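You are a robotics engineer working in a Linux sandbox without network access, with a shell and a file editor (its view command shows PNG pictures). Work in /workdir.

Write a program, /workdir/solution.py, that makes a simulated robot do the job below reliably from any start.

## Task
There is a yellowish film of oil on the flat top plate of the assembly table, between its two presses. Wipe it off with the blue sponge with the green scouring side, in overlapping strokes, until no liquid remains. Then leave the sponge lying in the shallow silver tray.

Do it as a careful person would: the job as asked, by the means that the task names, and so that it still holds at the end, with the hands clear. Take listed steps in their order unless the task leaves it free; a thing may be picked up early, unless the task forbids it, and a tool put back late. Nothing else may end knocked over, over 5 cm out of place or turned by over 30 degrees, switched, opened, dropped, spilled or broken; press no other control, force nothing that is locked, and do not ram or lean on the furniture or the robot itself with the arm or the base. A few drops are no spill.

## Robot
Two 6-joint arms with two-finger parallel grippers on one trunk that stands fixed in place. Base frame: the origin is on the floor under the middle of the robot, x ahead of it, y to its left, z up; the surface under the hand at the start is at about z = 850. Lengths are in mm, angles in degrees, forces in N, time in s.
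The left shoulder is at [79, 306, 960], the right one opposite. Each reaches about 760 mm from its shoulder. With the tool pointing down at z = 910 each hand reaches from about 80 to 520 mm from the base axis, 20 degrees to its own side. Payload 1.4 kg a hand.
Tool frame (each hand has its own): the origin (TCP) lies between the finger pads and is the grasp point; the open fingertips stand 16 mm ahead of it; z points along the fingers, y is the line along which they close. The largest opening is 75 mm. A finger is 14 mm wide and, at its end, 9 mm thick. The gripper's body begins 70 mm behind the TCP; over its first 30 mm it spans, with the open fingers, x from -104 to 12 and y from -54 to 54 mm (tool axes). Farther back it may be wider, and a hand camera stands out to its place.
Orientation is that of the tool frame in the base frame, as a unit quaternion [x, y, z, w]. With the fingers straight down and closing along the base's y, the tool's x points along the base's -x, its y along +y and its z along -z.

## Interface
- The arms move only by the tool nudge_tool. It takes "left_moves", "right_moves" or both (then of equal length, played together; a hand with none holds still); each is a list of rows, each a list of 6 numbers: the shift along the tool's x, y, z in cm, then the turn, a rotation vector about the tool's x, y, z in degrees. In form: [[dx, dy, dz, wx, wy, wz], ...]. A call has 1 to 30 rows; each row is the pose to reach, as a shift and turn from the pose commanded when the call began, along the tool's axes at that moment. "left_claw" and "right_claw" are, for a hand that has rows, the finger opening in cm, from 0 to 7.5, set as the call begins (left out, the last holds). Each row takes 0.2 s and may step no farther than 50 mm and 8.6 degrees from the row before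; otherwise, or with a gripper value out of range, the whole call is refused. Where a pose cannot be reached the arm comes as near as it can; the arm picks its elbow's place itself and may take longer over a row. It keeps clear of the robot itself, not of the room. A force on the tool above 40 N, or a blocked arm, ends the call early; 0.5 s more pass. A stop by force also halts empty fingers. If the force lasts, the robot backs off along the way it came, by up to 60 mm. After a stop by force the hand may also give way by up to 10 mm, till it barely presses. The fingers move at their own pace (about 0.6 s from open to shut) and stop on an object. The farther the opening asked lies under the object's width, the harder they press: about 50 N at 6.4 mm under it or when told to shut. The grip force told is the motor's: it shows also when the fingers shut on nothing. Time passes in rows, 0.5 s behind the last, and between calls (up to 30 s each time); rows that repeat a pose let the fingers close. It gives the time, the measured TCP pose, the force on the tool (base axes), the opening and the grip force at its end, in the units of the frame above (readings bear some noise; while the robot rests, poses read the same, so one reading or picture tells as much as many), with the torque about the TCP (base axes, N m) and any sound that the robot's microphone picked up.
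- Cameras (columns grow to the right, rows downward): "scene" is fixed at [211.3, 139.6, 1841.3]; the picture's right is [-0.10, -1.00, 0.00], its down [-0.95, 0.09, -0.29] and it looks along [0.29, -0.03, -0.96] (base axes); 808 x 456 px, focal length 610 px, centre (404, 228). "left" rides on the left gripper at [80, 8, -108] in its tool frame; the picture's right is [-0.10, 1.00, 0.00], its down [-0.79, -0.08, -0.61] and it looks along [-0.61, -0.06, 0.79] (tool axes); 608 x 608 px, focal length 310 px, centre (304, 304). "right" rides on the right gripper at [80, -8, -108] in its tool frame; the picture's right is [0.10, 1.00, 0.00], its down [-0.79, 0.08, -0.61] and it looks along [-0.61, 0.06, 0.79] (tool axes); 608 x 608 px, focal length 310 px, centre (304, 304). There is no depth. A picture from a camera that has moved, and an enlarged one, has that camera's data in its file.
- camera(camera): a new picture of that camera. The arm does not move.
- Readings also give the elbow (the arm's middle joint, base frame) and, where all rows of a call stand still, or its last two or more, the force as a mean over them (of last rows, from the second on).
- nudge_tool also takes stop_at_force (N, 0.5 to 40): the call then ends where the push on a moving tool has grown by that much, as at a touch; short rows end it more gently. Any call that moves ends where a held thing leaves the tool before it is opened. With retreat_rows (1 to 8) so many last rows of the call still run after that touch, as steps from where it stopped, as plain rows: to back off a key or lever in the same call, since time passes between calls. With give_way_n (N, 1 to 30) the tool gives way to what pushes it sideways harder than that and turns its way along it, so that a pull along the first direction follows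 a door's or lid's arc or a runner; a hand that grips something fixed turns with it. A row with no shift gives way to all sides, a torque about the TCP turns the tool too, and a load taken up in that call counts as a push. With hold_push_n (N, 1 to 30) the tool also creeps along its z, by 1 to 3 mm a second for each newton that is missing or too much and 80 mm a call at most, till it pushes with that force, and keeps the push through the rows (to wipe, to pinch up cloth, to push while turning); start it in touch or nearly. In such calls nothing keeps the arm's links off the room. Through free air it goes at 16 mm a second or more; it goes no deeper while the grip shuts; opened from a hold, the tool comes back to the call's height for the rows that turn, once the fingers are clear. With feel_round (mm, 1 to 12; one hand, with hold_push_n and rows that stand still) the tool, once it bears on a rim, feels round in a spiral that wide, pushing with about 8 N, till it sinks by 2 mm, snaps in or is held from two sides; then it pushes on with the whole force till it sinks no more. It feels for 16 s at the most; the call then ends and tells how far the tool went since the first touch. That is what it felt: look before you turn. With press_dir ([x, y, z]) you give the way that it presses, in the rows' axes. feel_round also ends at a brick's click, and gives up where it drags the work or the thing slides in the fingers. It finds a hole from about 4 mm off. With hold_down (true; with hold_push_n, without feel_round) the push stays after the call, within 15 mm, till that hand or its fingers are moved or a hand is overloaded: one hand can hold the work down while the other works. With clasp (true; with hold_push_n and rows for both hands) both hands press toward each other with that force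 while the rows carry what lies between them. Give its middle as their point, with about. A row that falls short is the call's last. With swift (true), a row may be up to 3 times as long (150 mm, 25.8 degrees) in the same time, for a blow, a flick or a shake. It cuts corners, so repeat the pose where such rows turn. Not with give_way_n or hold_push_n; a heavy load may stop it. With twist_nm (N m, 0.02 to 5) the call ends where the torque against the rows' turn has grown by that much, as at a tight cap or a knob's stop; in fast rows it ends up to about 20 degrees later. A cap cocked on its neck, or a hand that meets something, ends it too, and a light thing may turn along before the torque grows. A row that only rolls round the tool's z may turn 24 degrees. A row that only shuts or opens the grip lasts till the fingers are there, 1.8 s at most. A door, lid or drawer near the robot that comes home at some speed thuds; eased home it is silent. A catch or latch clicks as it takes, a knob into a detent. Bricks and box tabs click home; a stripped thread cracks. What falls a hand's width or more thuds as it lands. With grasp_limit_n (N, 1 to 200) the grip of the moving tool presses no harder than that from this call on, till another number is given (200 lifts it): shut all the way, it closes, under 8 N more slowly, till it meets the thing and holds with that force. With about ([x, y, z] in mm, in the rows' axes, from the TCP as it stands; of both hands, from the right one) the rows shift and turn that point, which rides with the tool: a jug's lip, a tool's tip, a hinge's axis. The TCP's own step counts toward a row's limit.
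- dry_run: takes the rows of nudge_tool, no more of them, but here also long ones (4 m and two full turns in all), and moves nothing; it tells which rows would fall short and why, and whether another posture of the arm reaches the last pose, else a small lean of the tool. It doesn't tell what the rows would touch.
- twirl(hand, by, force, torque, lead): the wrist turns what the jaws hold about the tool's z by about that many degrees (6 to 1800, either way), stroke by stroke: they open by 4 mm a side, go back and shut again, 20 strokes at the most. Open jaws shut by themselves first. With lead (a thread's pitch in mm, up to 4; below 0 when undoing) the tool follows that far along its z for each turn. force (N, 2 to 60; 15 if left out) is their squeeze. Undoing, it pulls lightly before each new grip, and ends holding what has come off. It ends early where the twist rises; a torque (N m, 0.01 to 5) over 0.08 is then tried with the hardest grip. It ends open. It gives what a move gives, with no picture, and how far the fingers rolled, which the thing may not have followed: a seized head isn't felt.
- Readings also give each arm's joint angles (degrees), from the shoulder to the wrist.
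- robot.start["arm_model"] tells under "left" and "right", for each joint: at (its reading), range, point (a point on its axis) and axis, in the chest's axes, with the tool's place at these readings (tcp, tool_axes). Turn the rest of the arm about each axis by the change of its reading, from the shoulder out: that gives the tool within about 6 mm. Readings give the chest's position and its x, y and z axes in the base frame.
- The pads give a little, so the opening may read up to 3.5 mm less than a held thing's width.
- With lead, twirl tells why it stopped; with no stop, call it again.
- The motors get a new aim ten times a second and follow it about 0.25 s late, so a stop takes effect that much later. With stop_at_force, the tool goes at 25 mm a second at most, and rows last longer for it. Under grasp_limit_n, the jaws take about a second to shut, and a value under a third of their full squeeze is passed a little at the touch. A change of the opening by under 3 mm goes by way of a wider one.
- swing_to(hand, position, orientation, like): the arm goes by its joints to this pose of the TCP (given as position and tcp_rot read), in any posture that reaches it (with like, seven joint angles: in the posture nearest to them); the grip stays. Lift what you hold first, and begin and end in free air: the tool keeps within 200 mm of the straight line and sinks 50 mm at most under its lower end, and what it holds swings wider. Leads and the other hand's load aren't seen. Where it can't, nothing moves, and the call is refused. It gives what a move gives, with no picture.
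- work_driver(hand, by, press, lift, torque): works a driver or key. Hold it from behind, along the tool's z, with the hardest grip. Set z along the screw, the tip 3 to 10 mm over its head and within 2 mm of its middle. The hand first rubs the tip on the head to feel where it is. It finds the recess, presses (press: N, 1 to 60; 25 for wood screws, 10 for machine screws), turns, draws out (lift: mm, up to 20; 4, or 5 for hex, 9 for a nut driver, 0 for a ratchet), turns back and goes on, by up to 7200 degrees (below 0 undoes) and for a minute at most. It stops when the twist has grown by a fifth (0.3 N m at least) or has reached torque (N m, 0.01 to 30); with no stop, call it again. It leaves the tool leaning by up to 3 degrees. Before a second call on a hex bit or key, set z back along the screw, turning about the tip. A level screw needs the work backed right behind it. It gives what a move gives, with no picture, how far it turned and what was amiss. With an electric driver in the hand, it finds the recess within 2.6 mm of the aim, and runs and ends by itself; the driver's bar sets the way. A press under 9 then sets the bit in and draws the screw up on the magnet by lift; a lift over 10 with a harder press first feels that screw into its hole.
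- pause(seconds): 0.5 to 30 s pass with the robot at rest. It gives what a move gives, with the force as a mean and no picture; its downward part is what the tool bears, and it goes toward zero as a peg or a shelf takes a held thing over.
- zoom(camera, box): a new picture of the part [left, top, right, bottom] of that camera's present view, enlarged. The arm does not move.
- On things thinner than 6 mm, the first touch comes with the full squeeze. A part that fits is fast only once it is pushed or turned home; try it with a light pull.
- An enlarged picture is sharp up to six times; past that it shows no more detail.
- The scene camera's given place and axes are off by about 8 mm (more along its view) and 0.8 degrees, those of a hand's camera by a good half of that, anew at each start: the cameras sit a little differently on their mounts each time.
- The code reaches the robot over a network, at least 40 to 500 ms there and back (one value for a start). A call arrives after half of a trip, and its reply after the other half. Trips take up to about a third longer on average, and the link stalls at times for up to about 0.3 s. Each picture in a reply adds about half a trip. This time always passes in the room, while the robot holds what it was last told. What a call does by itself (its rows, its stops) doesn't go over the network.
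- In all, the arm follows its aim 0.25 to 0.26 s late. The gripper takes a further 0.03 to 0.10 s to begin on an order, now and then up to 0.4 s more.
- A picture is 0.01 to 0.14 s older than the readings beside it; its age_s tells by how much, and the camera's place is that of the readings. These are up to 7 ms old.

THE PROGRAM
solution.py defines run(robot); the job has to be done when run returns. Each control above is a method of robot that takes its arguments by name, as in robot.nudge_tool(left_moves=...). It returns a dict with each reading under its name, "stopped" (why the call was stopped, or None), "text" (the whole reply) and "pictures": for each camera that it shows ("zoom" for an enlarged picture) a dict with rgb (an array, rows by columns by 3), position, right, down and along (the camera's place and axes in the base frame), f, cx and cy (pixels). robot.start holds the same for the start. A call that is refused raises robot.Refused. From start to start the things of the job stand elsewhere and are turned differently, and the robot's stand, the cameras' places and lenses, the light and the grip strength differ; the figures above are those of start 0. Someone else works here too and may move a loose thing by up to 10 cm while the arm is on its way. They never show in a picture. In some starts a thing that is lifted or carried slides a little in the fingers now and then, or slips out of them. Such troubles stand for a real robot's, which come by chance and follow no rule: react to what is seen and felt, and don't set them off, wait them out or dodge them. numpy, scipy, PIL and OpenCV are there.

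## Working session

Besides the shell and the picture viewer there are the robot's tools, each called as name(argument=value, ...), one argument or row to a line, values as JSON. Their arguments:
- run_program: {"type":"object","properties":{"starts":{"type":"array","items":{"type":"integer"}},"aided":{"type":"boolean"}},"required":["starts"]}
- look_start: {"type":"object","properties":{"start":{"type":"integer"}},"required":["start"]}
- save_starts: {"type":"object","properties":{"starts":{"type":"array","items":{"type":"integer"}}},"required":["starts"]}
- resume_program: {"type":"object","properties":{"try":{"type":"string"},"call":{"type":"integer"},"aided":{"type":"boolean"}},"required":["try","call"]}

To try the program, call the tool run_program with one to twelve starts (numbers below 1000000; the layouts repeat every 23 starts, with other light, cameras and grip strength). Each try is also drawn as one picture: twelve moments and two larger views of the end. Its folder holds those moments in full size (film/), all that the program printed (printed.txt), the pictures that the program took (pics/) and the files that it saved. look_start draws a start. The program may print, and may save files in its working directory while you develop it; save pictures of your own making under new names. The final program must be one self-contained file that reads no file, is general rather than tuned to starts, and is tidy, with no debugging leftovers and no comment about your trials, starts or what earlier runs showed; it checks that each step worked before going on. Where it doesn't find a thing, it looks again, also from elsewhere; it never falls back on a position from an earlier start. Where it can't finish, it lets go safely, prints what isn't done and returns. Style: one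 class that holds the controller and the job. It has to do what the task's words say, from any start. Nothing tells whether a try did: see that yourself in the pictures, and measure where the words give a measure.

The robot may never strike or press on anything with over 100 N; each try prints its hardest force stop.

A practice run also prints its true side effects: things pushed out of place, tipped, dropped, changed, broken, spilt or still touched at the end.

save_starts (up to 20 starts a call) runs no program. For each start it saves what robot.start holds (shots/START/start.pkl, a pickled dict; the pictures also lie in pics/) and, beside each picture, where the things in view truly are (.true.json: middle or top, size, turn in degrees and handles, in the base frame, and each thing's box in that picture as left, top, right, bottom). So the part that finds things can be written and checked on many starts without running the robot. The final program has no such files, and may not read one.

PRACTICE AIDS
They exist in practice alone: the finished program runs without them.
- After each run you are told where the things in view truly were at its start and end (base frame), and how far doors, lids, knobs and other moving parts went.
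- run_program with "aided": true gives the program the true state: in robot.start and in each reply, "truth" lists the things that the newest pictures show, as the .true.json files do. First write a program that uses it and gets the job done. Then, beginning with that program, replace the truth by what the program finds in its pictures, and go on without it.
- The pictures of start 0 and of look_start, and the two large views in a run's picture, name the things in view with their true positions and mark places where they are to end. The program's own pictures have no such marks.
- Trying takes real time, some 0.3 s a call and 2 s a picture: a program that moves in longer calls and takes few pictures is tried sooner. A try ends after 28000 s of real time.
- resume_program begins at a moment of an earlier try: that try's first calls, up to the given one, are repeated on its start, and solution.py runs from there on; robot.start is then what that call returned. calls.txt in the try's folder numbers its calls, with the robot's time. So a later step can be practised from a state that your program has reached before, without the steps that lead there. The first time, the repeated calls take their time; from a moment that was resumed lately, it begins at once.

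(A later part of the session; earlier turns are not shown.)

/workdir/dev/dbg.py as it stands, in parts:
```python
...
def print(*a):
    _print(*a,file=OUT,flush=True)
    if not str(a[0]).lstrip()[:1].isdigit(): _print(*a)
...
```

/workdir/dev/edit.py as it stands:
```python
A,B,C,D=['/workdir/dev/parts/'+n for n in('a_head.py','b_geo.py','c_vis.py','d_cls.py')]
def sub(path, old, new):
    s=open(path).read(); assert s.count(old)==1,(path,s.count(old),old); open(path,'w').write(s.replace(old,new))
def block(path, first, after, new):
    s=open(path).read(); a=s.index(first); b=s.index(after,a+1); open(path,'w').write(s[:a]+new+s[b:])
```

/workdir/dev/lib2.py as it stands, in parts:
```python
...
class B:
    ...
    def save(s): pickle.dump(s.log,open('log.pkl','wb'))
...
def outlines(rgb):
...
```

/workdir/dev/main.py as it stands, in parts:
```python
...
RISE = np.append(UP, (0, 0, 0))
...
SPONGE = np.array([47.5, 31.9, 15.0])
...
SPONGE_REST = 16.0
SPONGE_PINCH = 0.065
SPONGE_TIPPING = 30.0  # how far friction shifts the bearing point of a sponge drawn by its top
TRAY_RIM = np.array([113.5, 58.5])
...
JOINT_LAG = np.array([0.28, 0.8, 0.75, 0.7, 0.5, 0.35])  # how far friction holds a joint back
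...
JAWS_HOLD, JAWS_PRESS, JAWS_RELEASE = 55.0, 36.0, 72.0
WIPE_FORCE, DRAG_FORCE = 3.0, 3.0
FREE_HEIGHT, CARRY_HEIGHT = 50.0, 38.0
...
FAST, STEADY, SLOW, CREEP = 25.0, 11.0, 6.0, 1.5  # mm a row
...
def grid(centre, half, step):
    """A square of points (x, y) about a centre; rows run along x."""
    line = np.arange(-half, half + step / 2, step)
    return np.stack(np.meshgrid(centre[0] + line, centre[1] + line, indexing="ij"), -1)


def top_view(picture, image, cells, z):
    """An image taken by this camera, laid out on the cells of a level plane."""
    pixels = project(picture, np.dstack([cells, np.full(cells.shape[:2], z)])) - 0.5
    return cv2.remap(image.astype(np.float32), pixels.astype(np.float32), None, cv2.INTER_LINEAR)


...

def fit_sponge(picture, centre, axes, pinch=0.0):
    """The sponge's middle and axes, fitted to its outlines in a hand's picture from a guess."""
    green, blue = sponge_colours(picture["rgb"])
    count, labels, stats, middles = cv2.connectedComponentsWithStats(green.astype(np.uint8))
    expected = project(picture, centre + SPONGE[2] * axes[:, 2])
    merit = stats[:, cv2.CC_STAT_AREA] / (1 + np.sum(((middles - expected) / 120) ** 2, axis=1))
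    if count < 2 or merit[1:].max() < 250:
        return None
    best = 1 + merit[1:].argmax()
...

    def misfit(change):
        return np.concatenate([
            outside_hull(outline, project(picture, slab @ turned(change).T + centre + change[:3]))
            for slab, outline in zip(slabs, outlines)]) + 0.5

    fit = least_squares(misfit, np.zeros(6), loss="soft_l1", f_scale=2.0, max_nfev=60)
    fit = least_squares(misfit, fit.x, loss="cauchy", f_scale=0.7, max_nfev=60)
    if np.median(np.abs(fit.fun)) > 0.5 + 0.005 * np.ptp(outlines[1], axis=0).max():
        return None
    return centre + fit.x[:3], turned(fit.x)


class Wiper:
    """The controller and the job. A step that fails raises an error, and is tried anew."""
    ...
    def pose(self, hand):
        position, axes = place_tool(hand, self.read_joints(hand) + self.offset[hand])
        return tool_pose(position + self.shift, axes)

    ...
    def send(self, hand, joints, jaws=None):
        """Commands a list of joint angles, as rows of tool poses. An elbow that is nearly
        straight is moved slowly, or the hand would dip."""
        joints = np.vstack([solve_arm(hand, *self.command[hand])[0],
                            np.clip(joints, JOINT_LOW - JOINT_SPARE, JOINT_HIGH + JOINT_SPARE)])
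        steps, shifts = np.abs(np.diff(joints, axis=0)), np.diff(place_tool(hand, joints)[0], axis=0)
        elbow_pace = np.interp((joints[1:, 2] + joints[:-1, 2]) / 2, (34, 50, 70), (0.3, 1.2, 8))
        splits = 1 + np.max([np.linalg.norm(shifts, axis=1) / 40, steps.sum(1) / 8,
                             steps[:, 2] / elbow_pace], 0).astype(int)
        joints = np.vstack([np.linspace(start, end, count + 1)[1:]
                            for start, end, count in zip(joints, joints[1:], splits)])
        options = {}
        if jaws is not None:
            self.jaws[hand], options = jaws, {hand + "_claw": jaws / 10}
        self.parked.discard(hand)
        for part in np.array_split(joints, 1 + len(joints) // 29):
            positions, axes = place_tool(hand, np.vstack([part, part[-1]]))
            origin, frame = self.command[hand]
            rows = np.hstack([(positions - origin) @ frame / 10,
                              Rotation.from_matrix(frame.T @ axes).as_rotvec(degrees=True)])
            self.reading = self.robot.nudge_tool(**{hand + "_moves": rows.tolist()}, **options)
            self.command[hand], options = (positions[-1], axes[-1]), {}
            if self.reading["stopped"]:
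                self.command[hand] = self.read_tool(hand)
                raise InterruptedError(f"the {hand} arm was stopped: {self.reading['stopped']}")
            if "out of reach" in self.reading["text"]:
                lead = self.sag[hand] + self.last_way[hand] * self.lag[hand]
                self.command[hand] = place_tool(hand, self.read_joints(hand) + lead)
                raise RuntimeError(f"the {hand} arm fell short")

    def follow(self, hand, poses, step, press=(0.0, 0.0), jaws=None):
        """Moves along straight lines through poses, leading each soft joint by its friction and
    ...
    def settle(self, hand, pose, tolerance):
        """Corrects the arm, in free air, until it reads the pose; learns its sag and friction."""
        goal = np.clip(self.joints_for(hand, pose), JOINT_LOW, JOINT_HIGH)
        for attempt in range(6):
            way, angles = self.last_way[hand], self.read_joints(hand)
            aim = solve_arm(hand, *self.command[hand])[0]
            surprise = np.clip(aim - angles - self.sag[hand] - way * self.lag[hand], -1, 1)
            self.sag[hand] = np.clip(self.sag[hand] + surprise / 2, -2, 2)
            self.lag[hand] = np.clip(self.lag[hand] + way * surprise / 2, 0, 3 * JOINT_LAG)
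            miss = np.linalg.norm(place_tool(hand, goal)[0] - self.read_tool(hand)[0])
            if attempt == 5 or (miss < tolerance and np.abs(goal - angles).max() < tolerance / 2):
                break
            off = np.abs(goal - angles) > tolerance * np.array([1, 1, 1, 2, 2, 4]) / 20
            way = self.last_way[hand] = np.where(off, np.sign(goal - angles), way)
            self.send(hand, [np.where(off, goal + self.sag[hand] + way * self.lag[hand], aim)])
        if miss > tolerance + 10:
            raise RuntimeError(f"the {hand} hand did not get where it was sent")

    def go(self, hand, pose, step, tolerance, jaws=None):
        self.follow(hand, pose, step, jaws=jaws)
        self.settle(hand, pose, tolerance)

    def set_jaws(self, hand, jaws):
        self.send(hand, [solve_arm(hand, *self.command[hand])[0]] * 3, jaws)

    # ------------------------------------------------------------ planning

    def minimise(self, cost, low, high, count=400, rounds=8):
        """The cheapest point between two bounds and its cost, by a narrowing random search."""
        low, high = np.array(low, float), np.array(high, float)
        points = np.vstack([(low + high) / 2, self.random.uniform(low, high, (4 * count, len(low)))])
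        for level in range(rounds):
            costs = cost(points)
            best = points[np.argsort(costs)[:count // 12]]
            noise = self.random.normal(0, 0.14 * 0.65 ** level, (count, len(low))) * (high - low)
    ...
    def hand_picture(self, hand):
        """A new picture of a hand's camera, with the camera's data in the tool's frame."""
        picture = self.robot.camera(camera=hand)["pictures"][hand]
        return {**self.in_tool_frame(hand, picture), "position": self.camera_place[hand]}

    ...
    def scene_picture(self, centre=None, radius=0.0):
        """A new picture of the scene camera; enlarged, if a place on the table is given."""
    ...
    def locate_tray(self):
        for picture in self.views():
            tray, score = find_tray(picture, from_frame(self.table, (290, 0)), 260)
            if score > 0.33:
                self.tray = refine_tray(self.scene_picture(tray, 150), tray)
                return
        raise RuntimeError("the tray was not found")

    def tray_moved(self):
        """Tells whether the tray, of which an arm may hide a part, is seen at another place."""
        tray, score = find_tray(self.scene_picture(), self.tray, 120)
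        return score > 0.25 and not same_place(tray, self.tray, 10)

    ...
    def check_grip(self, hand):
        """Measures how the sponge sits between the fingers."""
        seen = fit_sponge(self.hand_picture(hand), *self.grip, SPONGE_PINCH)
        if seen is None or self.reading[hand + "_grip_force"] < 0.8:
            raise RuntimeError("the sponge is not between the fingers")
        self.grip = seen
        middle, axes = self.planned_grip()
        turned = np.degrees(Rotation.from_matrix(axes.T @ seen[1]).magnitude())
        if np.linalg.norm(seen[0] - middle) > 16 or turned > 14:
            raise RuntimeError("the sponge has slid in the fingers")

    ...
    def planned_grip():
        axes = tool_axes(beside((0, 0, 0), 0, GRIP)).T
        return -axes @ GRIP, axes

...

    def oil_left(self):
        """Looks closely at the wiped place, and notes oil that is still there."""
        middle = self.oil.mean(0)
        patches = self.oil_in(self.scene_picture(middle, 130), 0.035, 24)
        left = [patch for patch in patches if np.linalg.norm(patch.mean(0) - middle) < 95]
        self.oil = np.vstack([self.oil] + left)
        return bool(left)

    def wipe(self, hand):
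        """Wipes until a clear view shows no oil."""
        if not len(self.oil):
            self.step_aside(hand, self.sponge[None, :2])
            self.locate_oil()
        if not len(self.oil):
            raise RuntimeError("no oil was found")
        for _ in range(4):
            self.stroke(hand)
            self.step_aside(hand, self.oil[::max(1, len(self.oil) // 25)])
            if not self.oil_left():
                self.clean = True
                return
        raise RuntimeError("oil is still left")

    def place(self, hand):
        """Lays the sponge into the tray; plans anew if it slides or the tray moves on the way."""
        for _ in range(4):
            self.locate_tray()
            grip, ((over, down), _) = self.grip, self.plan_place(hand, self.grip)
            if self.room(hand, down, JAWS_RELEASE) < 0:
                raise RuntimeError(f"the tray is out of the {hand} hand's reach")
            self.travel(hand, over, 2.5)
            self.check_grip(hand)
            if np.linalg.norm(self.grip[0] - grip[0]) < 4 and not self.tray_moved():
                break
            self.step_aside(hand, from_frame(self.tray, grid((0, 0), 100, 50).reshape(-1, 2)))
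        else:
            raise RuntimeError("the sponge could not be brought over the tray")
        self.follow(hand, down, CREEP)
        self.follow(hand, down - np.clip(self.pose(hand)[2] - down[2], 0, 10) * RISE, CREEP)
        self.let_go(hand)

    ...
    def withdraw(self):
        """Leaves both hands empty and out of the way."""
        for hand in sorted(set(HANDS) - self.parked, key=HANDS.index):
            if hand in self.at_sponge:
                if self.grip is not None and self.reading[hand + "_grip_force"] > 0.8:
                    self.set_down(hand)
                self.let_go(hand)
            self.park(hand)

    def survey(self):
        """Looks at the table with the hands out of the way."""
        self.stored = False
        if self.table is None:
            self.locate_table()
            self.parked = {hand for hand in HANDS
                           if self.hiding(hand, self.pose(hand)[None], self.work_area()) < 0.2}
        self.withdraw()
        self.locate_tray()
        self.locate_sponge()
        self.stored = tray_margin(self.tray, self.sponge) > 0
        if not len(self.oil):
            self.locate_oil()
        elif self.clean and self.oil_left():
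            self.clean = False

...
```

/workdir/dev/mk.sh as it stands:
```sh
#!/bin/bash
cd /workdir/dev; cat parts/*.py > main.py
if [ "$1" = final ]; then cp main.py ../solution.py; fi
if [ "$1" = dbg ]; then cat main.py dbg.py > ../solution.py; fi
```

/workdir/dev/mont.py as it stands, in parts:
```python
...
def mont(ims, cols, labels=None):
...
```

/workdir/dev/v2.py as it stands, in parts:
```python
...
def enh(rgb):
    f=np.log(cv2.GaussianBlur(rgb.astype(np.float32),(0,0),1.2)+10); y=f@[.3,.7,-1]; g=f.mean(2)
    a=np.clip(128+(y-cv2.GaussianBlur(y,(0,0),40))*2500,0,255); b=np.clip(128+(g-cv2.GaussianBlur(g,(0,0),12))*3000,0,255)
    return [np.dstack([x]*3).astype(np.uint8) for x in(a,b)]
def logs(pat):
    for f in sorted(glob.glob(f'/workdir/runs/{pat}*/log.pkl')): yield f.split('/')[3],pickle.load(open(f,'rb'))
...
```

```bash
cd /workdir/dev; cat > e4.py <<'EOF'
from edit import *
sub(A,"WIPE_FORCE, DRAG_FORCE = 3.0, 3.0","GRIP_FORCE, WIPE_FORCE, DRAG_FORCE = 5.0, 3.0, 3.0")
sub(D,'''            self.jaws[hand], options = jaws, {hand + "_claw": jaws / 10}
''','''            self.jaws[hand], options = jaws, {hand + "_claw": jaws / 10}
        if jaws == JAWS_HOLD:
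            options = {hand + "_claw": 0.0, "grasp_limit_n": GRIP_FORCE}
''')
sub(D,'''            self.sag[hand] = np.clip(self.sag[hand] + surprise / 2, -2, 2)
            self.lag[hand] = np.clip(self.lag[hand] + way * surprise / 2, 0, 3 * JOINT_LAG)
''','''            friction = surprise * np.interp(angles[2], (45, 65), (0, 0.5))
            self.sag[hand] = np.clip(self.sag[hand] + surprise - friction, -2, 2)
            self.lag[hand] = np.clip(self.lag[hand] + way * friction, 0, 3 * JOINT_LAG)
''')
sub(D,'''    # ------------------------------------------------------------ planning
''','''    def holds(self, hand):
        return self.reading[hand + "_opening"] > 25 and self.reading[hand + "_grip_force"] > 0.8

    # ------------------------------------------------------------ planning
''')
sub(D,'''if seen is None or self.reading[hand + "_grip_force"] < 0.8:''','''if seen is None or not self.holds(hand):''')
sub(D,'''if self.grip is not None and self.reading[hand + "_grip_force"] > 0.8:''','''if self.grip is not None and self.holds(hand):''')
sub(D,'''        self.follow(hand, down, CREEP)
        self.follow(hand, down - np.clip(self.pose(hand)[2] - down[2], 0, 10) * RISE, CREEP)
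''','''        self.go(hand, (over + down) / 2, CREEP, 2.5)
        self.follow(hand, down, CREEP)
''')
sub(D,'''        for _ in range(4):
            self.locate_tray()
''','''        for wary in (True, True, False, False):
            self.locate_tray()
''')
sub(D,"< 4 and not self.tray_moved():","< 4 and not (wary and self.tray_moved()):")
sub(D,"return score > 0.25 and not same_place","return score > 0.18 and not same_place")
EOF
python e4.py; ./mk.sh dbg; python -c "import main"
```

```text
(no output)
```

run_program(
  starts=[1,5,6,7,9,11,13,14],
  aided=true,
)

```text
start 1: the program ran to its end; ended at 205 s after 77 calls; force stops 0; side effects: none; picture: runs/024_start1/film.png
truly, at the start (base frame, mm): sponge middle [454.0, 110.0, 866.0]; weighing tray top [658.0, -46.0, 854.0], turned -131.0 degrees; weighing tray middle [658.0, -46.0, 858.0], turned -131.0 degrees; right press ram middle [728.0, -286.0, 948.0], slid to 0.0 (shut 0.0, open 50.0); left press ram middle [745.0, 180.0, 950.0], slid to 0.0 (shut 0.0, open 50.0)
truly, at the end (base frame, mm): sponge middle [643.0, -57.0, 870.0]; weighing tray top [658.0, -46.0, 854.0], turned -131.0 degrees; left press ram middle [745.0, 180.0, 950.0], slid to 0.0 (shut 0.0, open 50.0); left closing rod middle [598.0, -617.0, 981.0], turned to -0.0 degrees (shut 0.0, open 80.0)
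truly, parts that move: right press ram slides from 0 (shut) to 50 (open) mm: 0 at the start, 0 to 0 on the way, 0 at the end; left press ram slides from 0 (shut) to 50 (open) mm: 0 at the start, 0 to 0 on the way, 0 at the end; left closing rod turns from 0 (shut) to 80 (open) degrees: -0 at the start, -0 to -0 on the way, -0 at the end
The oil is wiped off.
The sponge lies in the tray.

start 5: the program ran to its end; ended at 217 s after 89 calls; force stops 0; side effects: none; picture: runs/024_start5/film.png
truly, at the start (base frame, mm): sponge middle [442.0, -15.0, 866.0]; weighing tray top [716.0, -63.0, 854.0], turned 8.0 degrees; weighing tray middle [716.0, -63.0, 858.0], turned 8.0 degrees; right press ram middle [728.0, -386.0, 948.0], slid to 0.0 (shut 0.0, open 50.0)
truly, at the end (base frame, mm): sponge middle [677.0, -72.0, 870.0]; weighing tray top [716.0, -63.0, 854.0], turned 7.0 degrees
truly, parts that move: right press ram slides from 0 (shut) to 50 (open) mm: 0 at the start, 0 to 0 on the way, 0 at the end; left press ram slides from 0 (shut) to 50 (open) mm: 0 at the start, 0 to 0 on the way, 0 at the end
The oil is wiped off.
The sponge lies in the tray.

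start 6: the program ran to its end; ended at 255 s after 94 calls; force stops 0; side effects: none; picture: runs/024_start6/film.png
truly, at the start (base frame, mm): sponge middle [514.0, 64.0, 866.0]; weighing tray top [716.0, -147.0, 854.0], turned -87.0 degrees; weighing tray middle [716.0, -147.0, 858.0], turned -87.0 degrees; right press ram middle [778.0, -336.0, 948.0], slid to 0.0 (shut 0.0, open 50.0)
truly, at the end (base frame, mm): sponge middle [712.0, -140.0, 870.0]; weighing tray top [716.0, -147.0, 854.0], turned -87.0 degrees
truly, parts that move: right press ram slides from 0 (shut) to 50 (open) mm: 0 at the start, 0 to 0 on the way, 0 at the end; left press ram slides from 0 (shut) to 50 (open) mm: 0 at the start, 0 to 0 on the way, 0 at the end
The oil is wiped off.
The sponge lies in the tray.

start 7: the program ran to its end; ended at 158 s after 64 calls; force stops 0; side effects: none; picture: runs/024_start7/film.png
truly, at the start (base frame, mm): sponge middle [437.0, 88.0, 866.0]; weighing tray top [651.0, -141.0, 854.0], turned -86.0 degrees; weighing tray middle [651.0, -141.0, 858.0], turned -86.0 degrees
truly, at the end (base frame, mm): sponge middle [653.0, -106.0, 870.0]; weighing tray top [654.0, -140.0, 854.0], turned -87.0 degrees
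truly, parts that move: left press ram slides from 0 (shut) to 50 (open) mm: 0 at the start, 0 to 0 on the way, 0 at the end; right press ram slides from 0 (shut) to 50 (open) mm: 0 at the start, 0 to 0 on the way, 0 at the end
The oil is wiped off.
The sponge lies in the tray.

start 9: the program ran to its end; ended at 168 s after 71 calls; force stops 0; side effects: none; picture: runs/024_start9/film.png
truly, at the start (base frame, mm): sponge middle [350.0, 110.0, 866.0]; weighing tray top [624.0, -132.0, 854.0], turned 97.0 degrees; weighing tray middle [624.0, -132.0, 858.0], turned 97.0 degrees; right press ram middle [728.0, -286.0, 948.0], slid to 0.0 (shut 0.0, open 50.0)
truly, at the end (base frame, mm): sponge middle [617.0, -104.0, 870.0]; weighing tray top [624.0, -132.0, 854.0], turned 97.0 degrees; left closing rod middle [598.0, -617.0, 981.0], turned to -0.0 degrees (shut 0.0, open 80.0)
truly, parts that move: right press ram slides from 0 (shut) to 50 (open) mm: 0 at the start, 0 to 0 on the way, 0 at the end; left press ram slides from 0 (shut) to 50 (open) mm: 0 at the start, 0 to 0 on the way, 0 at the end; left closing rod turns from 0 (shut) to 80 (open) degrees: -0 at the start, -0 to -0 on the way, -0 at the end
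The oil is wiped off.
The sponge lies in the tray.

start 11: the program ran to its end; ended at 354 s after 127 calls; force stops 0; side effects: none; picture: runs/024_start11/film.png
truly, at the start (base frame, mm): sponge middle [588.0, 31.0, 866.0]; weighing tray top [759.0, -186.0, 855.0], turned -109.0 degrees
truly, at the end (base frame, mm): sponge middle [752.0, -199.0, 871.0]; weighing tray top [759.0, -186.0, 855.0], turned -109.0 degrees
truly, parts that move: left press ram slides from 0 (shut) to 50 (open) mm: 0 at the start, 0 to 0 on the way, 0 at the end; right press ram slides from 0 (shut) to 50 (open) mm: 0 at the start, 0 to 0 on the way, 0 at the end
Trying anew: the sponge is not between the fingers.
The oil is wiped off.
The sponge lies in the tray.

start 13: the program ran to its end; ended at 224 s after 78 calls; force stops 0; side effects: none; picture: runs/024_start13/film.png
truly, at the start (base frame, mm): sponge middle [341.0, 118.0, 866.0]; weighing tray top [675.0, -93.0, 854.0], turned -122.0 degrees; weighing tray middle [675.0, -93.0, 858.0], turned -122.0 degrees; right press ram middle [728.0, -286.0, 948.0], slid to 0.0 (shut 0.0, open 50.0)
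truly, at the end (base frame, mm): sponge middle [675.0, -97.0, 870.0]; weighing tray top [675.0, -93.0, 854.0], turned -122.0 degrees
truly, parts that move: right press ram slides from 0 (shut) to 50 (open) mm: 0 at the start, 0 to 0 on the way, 0 at the end; left press ram slides from 0 (shut) to 50 (open) mm: 0 at the start, 0 to 0 on the way, 0 at the end
The oil is wiped off.
The sponge lies in the tray.

start 14: the program ran to its end; ended at 270 s after 98 calls; force stops 0; side effects: none; picture: runs/024_start14/film.png
truly, at the start (base frame, mm): sponge middle [513.0, 140.0, 866.0]; weighing tray top [721.0, 137.0, 854.0], turned 9.0 degrees; weighing tray middle [721.0, 137.0, 858.0], turned 9.0 degrees
truly, at the end (base frame, mm): sponge middle [685.0, 135.0, 870.0]; weighing tray top [721.0, 137.0, 854.0], turned 9.0 degrees
truly, parts that move: left press ram slides from 0 (shut) to 50 (open) mm: 0 at the start, 0 to 0 on the way, 0 at the end; right press ram slides from 0 (shut) to 50 (open) mm: 0 at the start, 0 to 0 on the way, 0 at the end
The oil is wiped off.
The sponge lies in the tray.
```

```bash
cd /workdir/runs; grep -v " send " 024_start11/dbg.txt | cut -c1-220 | sed -n 28,100p; echo; awk '/plan_place r/{buf=""} {buf=buf"\n"$0} /place r $/{print buf}' 024_start7/dbg.txt | grep -v " send " | cut -c1-220
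```

```text
 74.2  let_go r 
 74.2 drag   
 85.9   follow r err [-2.  -0.8  0.1 -0.   0.3 -0.2] press  F [2.8, 0.4, -0.5] true [566.    8.  866.   32.3 882. ]
 85.9  travel r want [ 223.1 -380.   931.9   22.2    0.     0.3] err [-2.  -0.8  0.1 -0.   0.3 -0.2] room 76
 87.1 park r 
 87.1 locate_tray   [ 758.  -167.2   71.5] true [ 759. -186. -109.]
 87.1 locate_sponge   [566.   24.7  33. ] true [566.    8.  866.   32.3 882. ] margin -237.2 truemargin -240.0
 87.1 plan_place r [ 724.3 -178.2  883.5  -18.6    9.6   50.7] price 8.3
 87.1 plan_place l [728.5 -67.  891.5 -48.8  22.   59. ] price 2716.5
102.1   follow r err [ 2.5 -0.8 -0.1 -0.1 -0.3 -0. ] press  F [-6.0, -3.4, -0.5] true [566.    8.  866.   32.3 882. ]
102.1  travel r want [532.5   2.9 928.   33.    0.   44. ] err [ 2.5 -0.8 -0.1 -0.1 -0.3 -0. ] room 42
102.1  sight r err [ 0.3 -0.9  0.9] [ 0.  -0.2 -1. ] true [566.    8.  866.   32.3 882. ]
102.1  accept   off [0.1 0.3 0.2 2.  2.6 0.2] shift [ 4.4 19.1  0. ] resid (array([ 0. , -0.1,  0.1]), array([-0. , -0.1, -0.6]))
104.6   follow r err [ 3.1  1.5  5.8  0.  -0.   1. ] press  F [-0.6, -0.7, 1.4] true [566.    8.  866.   32.3 882. ]
111.2  go r want [540.8   8.4 906.   33.    0.   44. ] err [ 0.6  0.3  0.1  0.1 -0.   0.1] room 34
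111.2  sight r err [ 0.3 -0.6  1.1] [ 0.1 -0.2 -0.8] true [566.    8.  866.   32.3 882. ]
111.2  accept   off [ 0.   0.3  0.2  2.   2.4 -0. ] shift [ 4.5 19.8  0. ] resid (array([ 0.1, -0.2,  0.2]), array([ 0. , -0.1, -0.5]))
114.4   follow r err [0.3 1.4 6.  0.1 0.2 0.5] press  F [-1.2, -0.8, 1.5] true [566.    8.  866.   32.3 882. ]
115.7  go r want [544.2  10.6 873.   33.    0.   44. ] err [-0.5  0.6 -1.1 -0.   0.2  0. ] room 37
118.3 pick r 
120.9  follow r err [-0.8 -0.3 -0.4 -0.  -0.   0.1] press  F [1.0, -0.2, -1.3] true [560.    6.  902.   32.1 918. ]
120.9 go r want [538.7   8.2 911.1  33.    0.1  44. ] err [-0.8 -0.3 -0.4 -0.  -0.   0.1] room 42
120.9 check_grip r off [ 3.5  1.5 -3.6] rot [-0.2 -1.3  0.9] grip 50.5/5.0 believed [561.8  25.2 900.1  32.7  -1.2   1. ] true [560.    6.  902.   32.1 919. ]
128.5   follow r err [-2.3  1.2 -2.4  0.1  0.6 -0.5] press  F [2.9, 1.4, -0.9] true [ 576.  -171.   904.    19.7  922. ]
128.5  travel r want [ 553.8 -169.3  915.    20.2    1.3   43.1] err [-2.3  1.2 -2.4  0.1  0.6 -0.5] room 35
130.8  follow r err [ 1.5  0.9  0.2  0.1  0.1 -0.1] press  F [0.7, 0.9, 1.9] true [ 581. -172.  870.   19.  888.]
132.8  follow r err [-2.7 -1.5 -4.7 -0.2 -0.1 -0.8] press (0, 3.0) F [5.1, 1.1, 0.1] true [ 577.  -173.   866.    20.5  883. ]
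169.2  follow r err [-3.2  6.1 -2.8  0.8  0.8 -0.8] press (3.0, 3.0) F [-4.7, 0.9, 2.3] true [ 576.  -164.   866.    21.7  883. ]
171.2  follow r err [1.2 2.7 2.5 0.4 0.3 0.5] press (3.0, 0) F [-2.8, -0.4, 0.9] true [ 577.  -163.   866.    19.7  883. ]
173.9   follow r err [ 0.9  1.2  1.7  0.3 -0.   0.4] press  F [0.3, 0.7, -2.2] true [ 571.  -165.   909.    20.5  927. ]
173.9  go r want [ 545.6 -162.9  916.    21.4    2.4   42.8] err [ 0.9  1.2  1.7  0.3 -0.   0.4] room 40
Trying anew: the sponge is not between the fingers.
178.5  follow r err [-0.3 -0.8  0.8 -0.3  0.  -0.3] press  F [0.0, -0.2, 1.8] true [ 571.  -165.   871.    20.3  889. ]
178.5 set_down r 
183.4  follow r err [ 0.8  0.8  1.6 -0.3 -0.1  0.2] press  F [-0.3, 0.4, -2.6] true [ 571.  -165.   866.    21.7  882. ]
183.4 let_go r 
195.9   follow r err [ 0.4 -1.5 -0.2 -0.1  0.1 -0.6] press  F [0.8, 3.2, -2.7] true [ 571.  -165.   866.    21.7  882. ]
195.9  travel r want [ 210.  -380.   996.1   12.1    0.    30. ] err [ 0.4 -1.5 -0.2 -0.1  0.1 -0.6] room 76
197.1 park r 
197.1 locate_tray   [ 758.  -167.2   71.5] true [ 759. -186. -109.]
197.1 locate_sponge   [ 571.  -147.3   22. ] true [ 571.  -165.   866.    21.7  882. ] margin -180.2 truemargin -181.1
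197.1 plan_place r [ 722.5 -182.9  883.1  -18.4    5.8   51. ] price 8.9
197.1 plan_place l [724.3 -74.1 889.9 -12.7 -22.   59. ] price 2702.4
212.4   follow r err [-0.4 -0.1  3.  -0.  -0.3  0. ] press  F [-4.2, -1.2, -0.4] true [ 571.  -165.   866.    21.7  882. ]
212.4  travel r want [ 533.9 -162.3  928.    22.     0.    44. ] err [-0.4 -0.1  3.  -0.  -0.3  0. ] room 31
212.4  sight r err [-1.6 -2.5 -1.5] [-0.5 -0.1 -0.4] true [ 571.  -165.   866.    21.7  882. ]
212.4  accept   off [0.2 0.2 0.  2.5 2.3 0.2] shift [ 7.2 19.7  0. ] resid (array([-0.1, -0.5, -0.2]), array([-0.2,  0.1, -0.2]))
215.1   follow r err [ 1.9  0.1  3.7  0.1 -0.2  0.7] press  F [-0.8, -0.7, 1.5] true [ 571.  -165.   866.    21.7  882. ]
221.9  go r want [ 543.2 -158.5  906.    22.     0.    44. ] err [-0.8  0.2 -3.  -0.1  0.1 -0.4] room 41
221.9  sight r err [-0.1 -0.6 -0.2] [-0.2  0.1 -0.2] true [ 571.  -165.   866.    21.7  882. ]
221.9  accept   off [0.2 0.2 0.  2.5 2.4 0.1] shift [ 7.6 19.8  0. ] resid (array([-0.1, -0.5, -0.2]), array([-0.2,  0.1, -0.2]))
227.7   follow r err [ 3.  -0.3  2.5  0.   0.1  0.4] press  F [1.5, 0.6, 2.7] true [ 571.  -165.   866.    21.7  882. ]
229.0  go r want [ 546.9 -157.   873.    22.     0.    44. ] err [-0.7  0.3 -1.   0.   0.2 -0.1] room 42
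232.1 pick r 
234.6  follow r err [-0.1 -1.5 -2.6 -0.2 -0.2  0.3] press  F [0.7, -0.2, -3.7] true [ 564.  -165.   902.    20.9  919. ]
234.6 go r want [ 540.4 -158.7  911.3   22.     0.2   43.9] err [-0.1 -1.5 -2.6 -0.2 -0.2  0.3] room 45
234.6 check_grip r off [0.1 0.4 0.4] rot [ 0.4 -0.3 -1. ] grip 57.3/3.5 believed [ 564.4 -150.2  902.1   22.2   -0.3   -0.8] true [ 564.  -165.   902.    21.4  919. ]
237.5   follow r err [-0.3 -0.8  2.3  0.3 -0.3 -0.1] press  F [-3.6, -0.5, -0.5] true [ 580.  -172.   907.    19.7  923. ]
237.5  travel r want [ 556.1 -166.7  910.2   19.6    0.3   45. ] err [-0.3 -0.8  2.3  0.3 -0.3 -0.1] room 36
240.2  follow r err [-0.1 -0.2 -1.3 -0.2  0.1 -0.2] press  F [2.7, -0.1, 2.5] true [ 581.  -173.   866.    18.2  882. ]
242.2  follow r err [-1.7 -0.  -2.8  0.2  0.  -0.3] press (0, 3.0) F [3.8, 2.0, 1.2] true [ 580.  -173.   866.    19.4  882. ]
278.8  follow r err [-3.9  7.8 -1.8  1.5  0.9 -0.1] press (3.0, 3.0) F [-3.8, 0.0, 2.3] true [ 577.  -161.   866.    20.3  883. ]
280.8  follow r err [1.7 2.6 2.8 0.7 0.2 0.3] press (3.0, 0) F [-3.4, -1.1, 1.4] true [ 578.  -161.   866.    20.3  882. ]
283.3   follow r err [ 1.9  2.  -0.6  0.3 -0.2  0.3] press  F [-0.8, 0.5, -1.9] true [ 575.  -161.   904.    21.1  920. ]
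283.3  go r want [ 548.3 -158.5  910.8   21.8    1.3   45.2] err [ 1.9  2.  -0.6  0.3 -0.2  0.3] room 47
283.3  check_grip r off [0.2 0.  0.8] rot [-0.3 -0.7 -0.9] grip 57.3/3.3 believed [ 574.6 -146.5  904.6   21.8    0.4    0.6] true [ 575.  -161.   904.    21.1  921. ]
283.3 stroke r 
286.1   follow r err [-3.5  0.  -2.4  0.1  0.3 -0.8] press  F [4.5, 0.6, 0.5] true [ 568.  -182.   901.    20.3  918. ]
287.4  travel r want [ 547.8 -177.7  909.8   20.4    0.7   44.9] err [-0.6  0.5  0.9  0.2  0.1  0.1] room 28
287.4 step_aside r 
287.4  oil_in   [] view 1.00
287.4 oil_left   False
287.4  locate_tray   [ 758.  -167.2   71.5] true [ 759. -186. -109.]


116.3  plan_place r [ 639.3 -110.   878.2    3.9   -0.5   44.2] price 5.3
123.6   follow r err [0.9 3.  4.6 0.3 0.6 0.4] press  F [-7.9, -2.9, -0.6] true [ 644.  -103.   912.     1.9  929. ]
125.8  travel r want [ 631.2 -112.6  912.1    3.9   -0.5   44.2] err [-0.2 -0.6 -0.8 -0.3 -0.3 -0.2] room 53
125.8  check_grip r off [-1.5  0.5 -1.1] rot [-0.2  0.7 -0.3] grip 57.0/3.0 believed [ 655.4 -111.3  903.2    3.3   -0.1   -0.2] true [ 643.  -108.   906.     2.6  923. ]
125.8  tray_moved   False (array([ 666. , -138.6,   93. ]), np.float32(0.14511795))
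130.0   follow r err [-0.1  0.6  1.3  0.1  0.2 -0.1] press  F [-4.2, -1.3, 0.5] true [ 647.  -105.   892.     3.2  908. ]
130.0  go r want [ 635.3 -111.3  895.1    3.9   -0.5   44.2] err [-0.1  0.6  1.3  0.1  0.2 -0.1] room 55
133.5  follow r err [ 1.  -0.3  1.5 -0.3 -0.2  0.4] press  F [-0.5, 0.1, 1.4] true [ 653.  -105.   875.     1.9  891. ]
137.9   follow r err [2.4 0.5 0.3 0.  0.1 0.5] press  F [5.5, 2.9, -1.0] true [ 653.  -106.   870.     2.5  886. ]
137.9  let_go r 
137.9 place r 
```

```bash
cd /workdir/runs; for r in 024*; do echo "== $r"; grep "oil_in\|tray_moved" $r/dbg.txt | cut -c1-160;  grep locate_sponge $r/dbg.txt | tail -1 | cut -c1-160; done; cat ../dev/v2.py
```

```text
== 024_start1
 23.1  oil_in   [(3664, array([421. , -23.2]))]
150.9  oil_in   [] view 1.00
164.1  tray_moved   False (array([649. , -38.8,  48. ]), np.float32(0.18871662))
201.3  oil_in   [] view 1.00
201.3 locate_sponge   [640.  -49.7  48. ] true [643.  -57.  870.   48.2 886. ] margin 19.8 truemargin 20.4
== 024_start11
  0.0  oil_in   [(4472, array([572.6, -61.1]))]
287.4  oil_in   [] view 1.00
307.1  tray_moved   False (array([ 758. , -164.2,   72. ]), np.float32(0.27139974))
350.3  oil_in   [] view 1.00
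350.3 locate_sponge   [ 752.  -180.3  165. ] true [ 752.  -199.   871.   165.2  887. ] margin 6.6 truemargin 5.5
== 024_start13
 23.3  oil_in   [(3316, array([433.3, -32.8]))]
175.5  oil_in   [] view 1.00
191.7  tray_moved   False (array([ 682. , -105.2,   57. ]), np.float32(0.30230147))
222.2  oil_in   [] view 1.00
222.2 locate_sponge   [ 682.  -105.6   49. ] true [675.  -97.  870.   50.4 886. ] margin 18.6 truemargin 18.1
== 024_start14
  0.0  oil_in   [(4360, array([506. ,  26.1]))]
219.4  oil_in   [] view 1.00
230.4  tray_moved   False (array([700. , 137.2,   6. ]), np.float32(0.096368164))
268.4  oil_in   [] view 1.00
268.4 locate_sponge   [668.  137.3   6. ] true [685.  135.  870.    6.3 886. ] margin 20.5 truemargin 19.6
== 024_start5
 20.3  oil_in   [(4564, array([ 423. , -121.5]))]
168.0  oil_in   [] view 1.00
186.5  tray_moved   False (array([711. , -60.8,   6. ]), np.float32(0.16852121))
215.8  oil_in   [] view 1.00
215.8 locate_sponge   [675.  -66.7   8. ] true [677.  -72.  870.    7.7 886. ] margin 20.3 truemargin 20.5
== 024_start6
 19.8  oil_in   [(3656, array([459.9, -73.6]))]
185.5  oil_in   [] view 1.00
210.7  tray_moved   False (array([ 701. , -140.4,   93. ]), np.float32(0.3456205))
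252.3  oil_in   [] view 1.00
252.3 locate_sponge   [ 697.  -134.2    2. ] true [ 712.  -140.   870.     2.5  886. ] margin 5.6 truemargin 5.7
== 024_start7
  0.0  oil_in   [(3336, array([533.8, -25.9]))]
116.3  oil_in   [] view 1.00
125.8  tray_moved   False (array([ 666. , -138.6,   93. ]), np.float32(0.14511795))
155.6  oil_in   [] view 1.00
155.6 locate_sponge   [665.  -98.8   3. ] true [ 653.  -106.   870.     2.5  886. ] margin 7.2 truemargin 8.5
== 024_start9
 22.7  oil_in   [(3748, array([414.5, -33.9])), (636, array([ 393.6, -213. ]))]
126.5  oil_in   [] view 1.00
137.9  tray_moved   False (array([ 615. , -135.2,   96. ]), np.float32(0.17343768))
165.6  oil_in   [] view 1.00
165.6 locate_sponge   [ 608.  -106.3    6. ] true [ 617.  -104.   870.     6.4  886. ] margin 5.6 truemargin 5.7
import sys,glob,pickle; from main import *; from mont import mont
def enh(rgb):
    f=np.log(cv2.GaussianBlur(rgb.astype(np.float32),(0,0),1.2)+10); y=f@[.3,.7,-1]; g=f.mean(2)
    a=np.clip(128+(y-cv2.GaussianBlur(y,(0,0),40))*2500,0,255); b=np.clip(128+(g-cv2.GaussianBlur(g,(0,0),12))*3000,0,255)
    return [np.dstack([x]*3).astype(np.uint8) for x in(a,b)]
def logs(pat):
    for f in sorted(glob.glob(f'/workdir/runs/{pat}*/log.pkl')): yield f.split('/')[3],pickle.load(open(f,'rb'))
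if __name__=='__main__':
    ims=[];lab=[]
    for pat in sys.argv[1:]:
      for name,log in logs(pat):
        for tag,c,st,p,t in log:
            if tag=='oil_left':
                cells=grid(st['oil'].mean(0),110,.75); v=top_view(p,p['rgb'],cells,850)[::-1,::-1].astype(np.uint8)
                ims+=[v.copy()]+enh(v); lab+=[name,'','']
    mont(ims,6,lab).save('a.png')
```

```bash
cd /workdir/dev; grep locate_tray ../runs/024_start7/dbg.txt ../runs/024_start5/dbg.txt; python - <<'EOF'
from v2 import *
ims=[];lab=[]
for name,log in list(logs('024'))+list(logs('021_start10')):
    L=[x for x in log if x[0]=='oil_left']
    for tag,c,st,p,t in (L[:1]+L[-1:] if '021' in name else L[-1:]):
        cells=grid(st['oil'].mean(0),120,1.2); v=top_view(p,p['rgb'],cells,850)[::-1,::-1].astype(np.uint8)
        ims+=[v.copy()]+enh(v); lab+=[name,'','']
mont(ims,6,lab).save('a.png')
ims=[]
for name,log in logs('024_start11'):
    for tag,c,st,p,t in log:
        if tag=='check_grip': ims.append(p['rgb'][100:480,110:500].copy())
mont(ims[:4],4,['']*4).save('b.png')
EOF
```

```text
../runs/024_start7/dbg.txt:  0.0 locate_tray   [ 663.  -133.6   95. ] true [ 651. -141.  -86.]
../runs/024_start7/dbg.txt: 27.9 locate_tray   [ 663.  -133.6   95. ] true [ 651. -141.  -86.]
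../runs/024_start7/dbg.txt:116.3  locate_tray   [ 666.  -132.6   93.5] true [ 654. -140.  -87.]
../runs/024_start7/dbg.txt:155.6 locate_tray   [ 665.  -132.6   93.5] true [ 654. -140.  -87.]
../runs/024_start5/dbg.txt: 20.3 locate_tray   [714.  -57.8   7. ] true [716. -63.   8.]
../runs/024_start5/dbg.txt: 89.8 locate_tray   [714.  -57.8   7. ] true [716. -63.   8.]
../runs/024_start5/dbg.txt:168.0  locate_tray   [714.  -57.8   7. ] true [716. -63.   8.]
../runs/024_start5/dbg.txt:215.8 locate_tray   [714.  -57.8   7. ] true [716. -63.   7.]
```

View /workdir/dev/a.png

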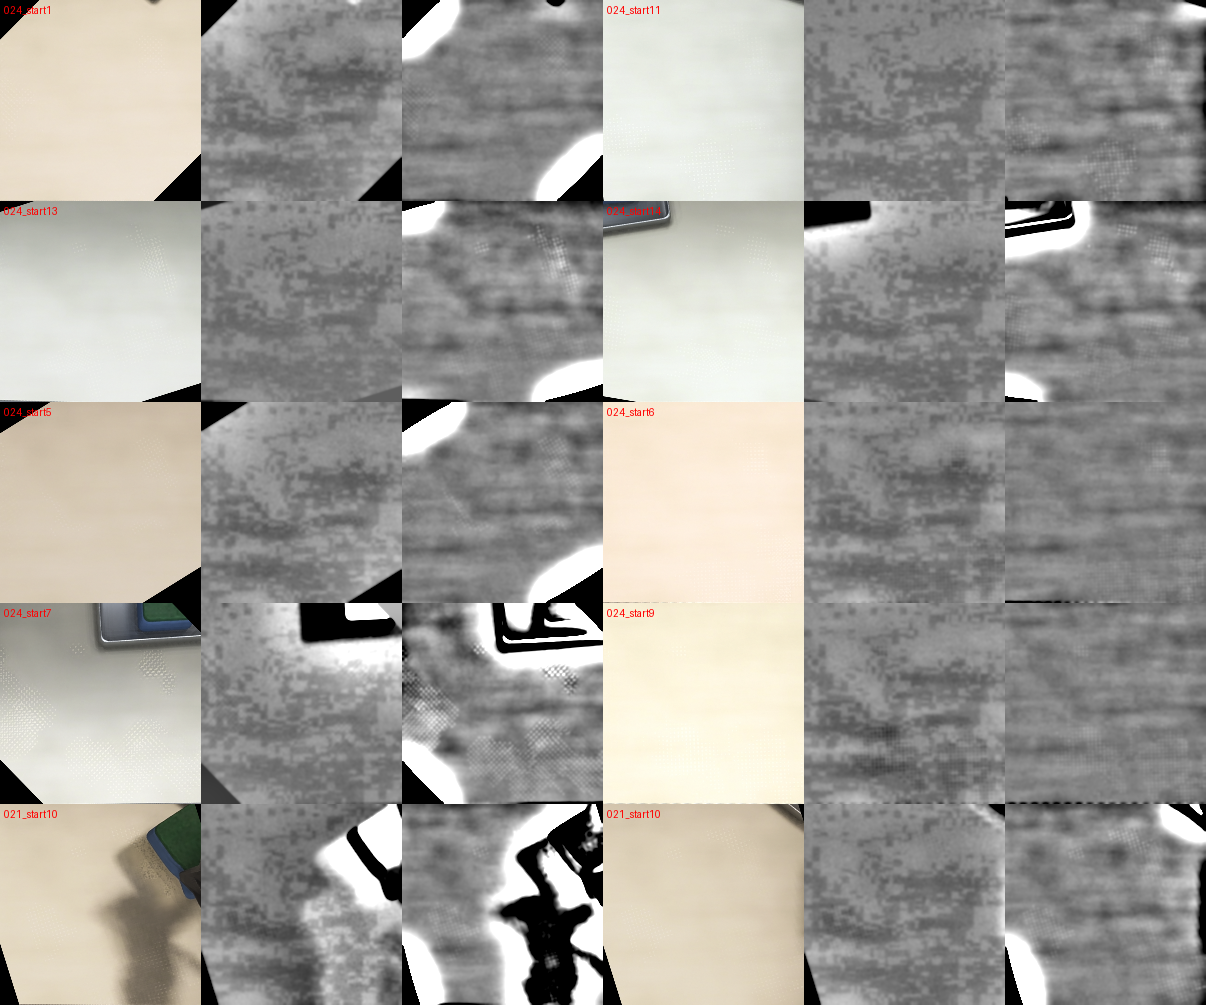

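View /workdir/dev/b.png

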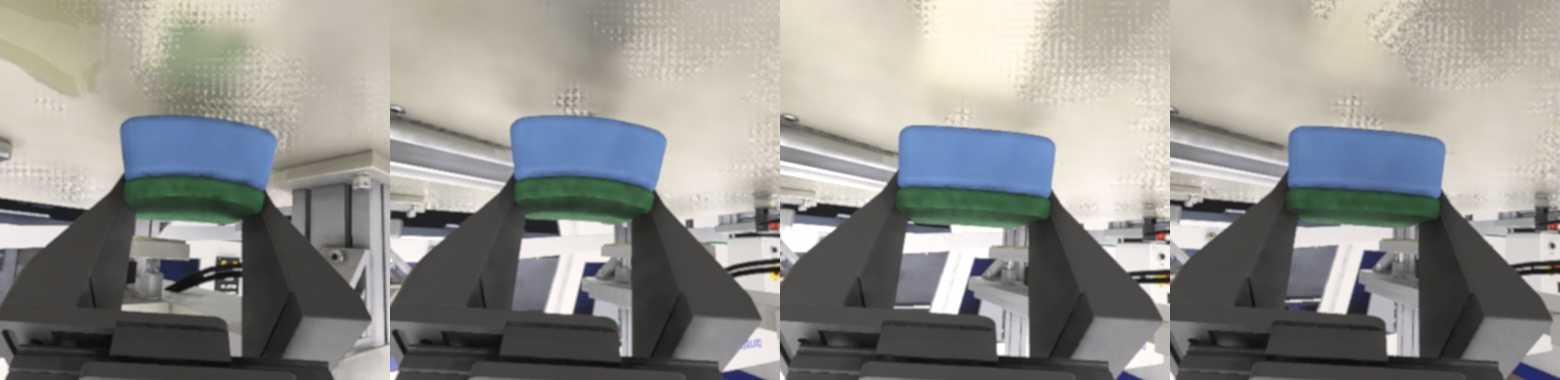

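```bash
cd /workdir/dev; cat > t8.py <<'EOF'
import sys,re; from v2 import *
import main
np.set_printoptions(precision=1,suppress=True,linewidth=200)
m,A=Wiper.planned_grip()
src=open('parts/c_vis.py').read()
ns=dict(vars(main)); exec(src.replace("    if np.median(np.abs(fit.fun)) >","    print('res %.2f/%.2f'%(np.median(np.abs(fit.fun)),0.5 + 0.005 * np.ptp(outlines[1], axis=0).max()),end=' ')\n    if 0 and np.median(np.abs(fit.fun)) >"),ns)
for name,log in logs('024'):
    ops=[float(x) for x in re.findall(r'grip (\d+\.\d)/',open(f'/workdir/runs/{name}/dbg.txt').read())]
    L=[x for x in log if x[0]=='check_grip']
    if 'start11' in name: ops.insert(1,50.5)
    for (tag,c,st,p,t),o in list(zip(L,ops))[:2]:
        print(name,o,end=' ')
        for pinch in(.065,.008*(63.8-o),.011*(63.8-o)):
            s=ns['fit_sponge'](p,m,A,pinch); print(A.T@(s[0]-m),end=' | ')
        print()
EOF
python t8.py
```

```text
024_start1 57.4 res 0.48/1.25 [0.1 0.5 3.1] | res 0.50/1.25 [1.2 0.6 2.9] | res 0.50/1.25 [-0.3  0.5  3.1] | 
024_start1 52.8 res 0.85/1.22 [4.3 0.5 1.3] | res 0.81/1.22 [3.2 0.4 1.5] | res 0.74/1.22 [1.  0.3 1.7] | 
024_start11 50.5 res 1.13/1.27 [ 3.5  1.5 -3.6] | res 1.10/1.27 [ 0.9  1.1 -3.2] | res 1.00/1.27 [-1.5  0.9 -2.7] | 
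024_start11 50.5 res 1.54/1.27 [ 3.2  1.3 -4.2] | res 1.29/1.27 [-0.1  1.4 -3.2] | res 1.08/1.27 [-1.   0.7 -3.6] | 
024_start13 57.5 res 0.54/1.34 [ 0.7 -0.2  0.9] | res 0.53/1.34 [ 1.7 -0.2  0.7] | res 0.55/1.34 [ 0.5 -0.2  0.9] | 
024_start13 57.5 res 0.49/1.34 [ 0.4 -0.3  1. ] | res 0.46/1.34 [ 1.4 -0.3  0.9] | res 0.46/1.34 [ 0.2 -0.3  1.1] | 
024_start14 54.6 res 0.70/1.27 [ 5.  -0.4 -0.3] | res 0.73/1.27 [ 4.5 -0.4 -0.2] | res 0.65/1.27 [ 3.  -0.4 -0. ] | 
024_start14 54.7 res 0.59/1.26 [ 5.9 -0.3 -0.1] | res 0.58/1.26 [ 5.5 -0.3  0. ] | res 0.66/1.26 [ 3.7 -0.4  0.3] | 
024_start5 53.8 res 0.86/1.27 [ 2.7  1.5 -3.8] | res 0.82/1.27 [ 1.9  1.4 -3.7] | res 0.71/1.27 [-0.2  1.1 -3.4] | 
024_start5 53.7 res 0.79/1.27 [ 2.1  0.2 -3.8] | res 0.80/1.27 [ 1.5  0.2 -3.7] | res 0.77/1.27 [ 0.3  0.5 -3.5] | 
024_start6 57.6 res 0.51/1.27 [ 0.4 -0.5  0.3] | res 0.47/1.27 [ 1.1 -0.4  0.2] | res 0.49/1.27 [ 0.3 -0.5  0.3] | 
024_start6 57.2 res 0.50/1.27 [ 0.2  0.3 -0. ] | res 0.51/1.27 [ 1.   0.2 -0.2] | res 0.51/1.27 [-0.3  0.2  0. ] | 
024_start7 57.0 res 0.57/1.25 [-0.   0.7 -1.6] | res 0.54/1.25 [ 0.5  0.7 -1.7] | res 0.58/1.25 [-0.4  0.7 -1.5] | 
024_start7 57.0 res 0.53/1.26 [-0.8  0.3 -1.2] | res 0.48/1.26 [-0.1  0.4 -1.3] | res 0.52/1.26 [-1.2  0.3 -1.1] | 
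024_start9 54.7 res 0.79/1.25 [ 5.3  1.4 -2.4] | res 0.79/1.25 [ 4.8  1.3 -2.2] | res 0.92/1.25 [ 2.8  1.1 -1.9] | 
024_start9 52.6 res 0.85/1.25 [ 6.3  1.5 -3.4] | res 0.81/1.25 [ 4.4  1.4 -3.2] | res 0.74/1.25 [ 2.2  1.2 -2.8] | 
```

```bash
cd /workdir/dev; cat > e5.py <<'EOF'
from edit import *
sub(A,"GRIP_FORCE, WIPE_FORCE, DRAG_FORCE = 5.0, 3.0, 3.0","GRIP_FORCE, WIPE_FORCE, DRAG_FORCE = 4.5, 3.0, 3.0")
sub(A,"SPONGE_PINCH = 0.065\n","SPONGE_PINCH = 0.011  # how much its end narrows for each mm that the fingers press in\n")
sub(C,"> 0.5 + 0.005 * np.ptp(outlines[1], axis=0).max():","> 0.5 + 0.005 * np.ptp(outlines[1], axis=0).max() + 4 * pinch:")
sub(D,'''        seen = fit_sponge(self.hand_picture(hand), *self.grip, SPONGE_PINCH)
''','''        pressed_in = np.clip(2 * SPONGE[1] - self.reading[hand + "_opening"], 0, 20)
        seen = fit_sponge(self.hand_picture(hand), *self.grip, SPONGE_PINCH * pressed_in)
''')
sub(D,'''    def oil_left(self):
        """Looks closely at the wiped place, and notes oil that is still there."""''','''    def oil_left(self, least, smallest):
        """Looks closely at the wiped place, and notes oil that is still there."""''')
sub(D,"self.scene_picture(middle, 130), 0.035, 24)","self.scene_picture(middle, 130), least, smallest)")
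sub(D,"if not self.oil_left():","if not self.oil_left(0.035, 24):")
sub(D,"self.clean and self.oil_left():","self.clean and self.oil_left(0.05, 100):")
EOF
python e5.py; ./mk.sh dbg; python -c "import main"
```

```text
(no output)
```

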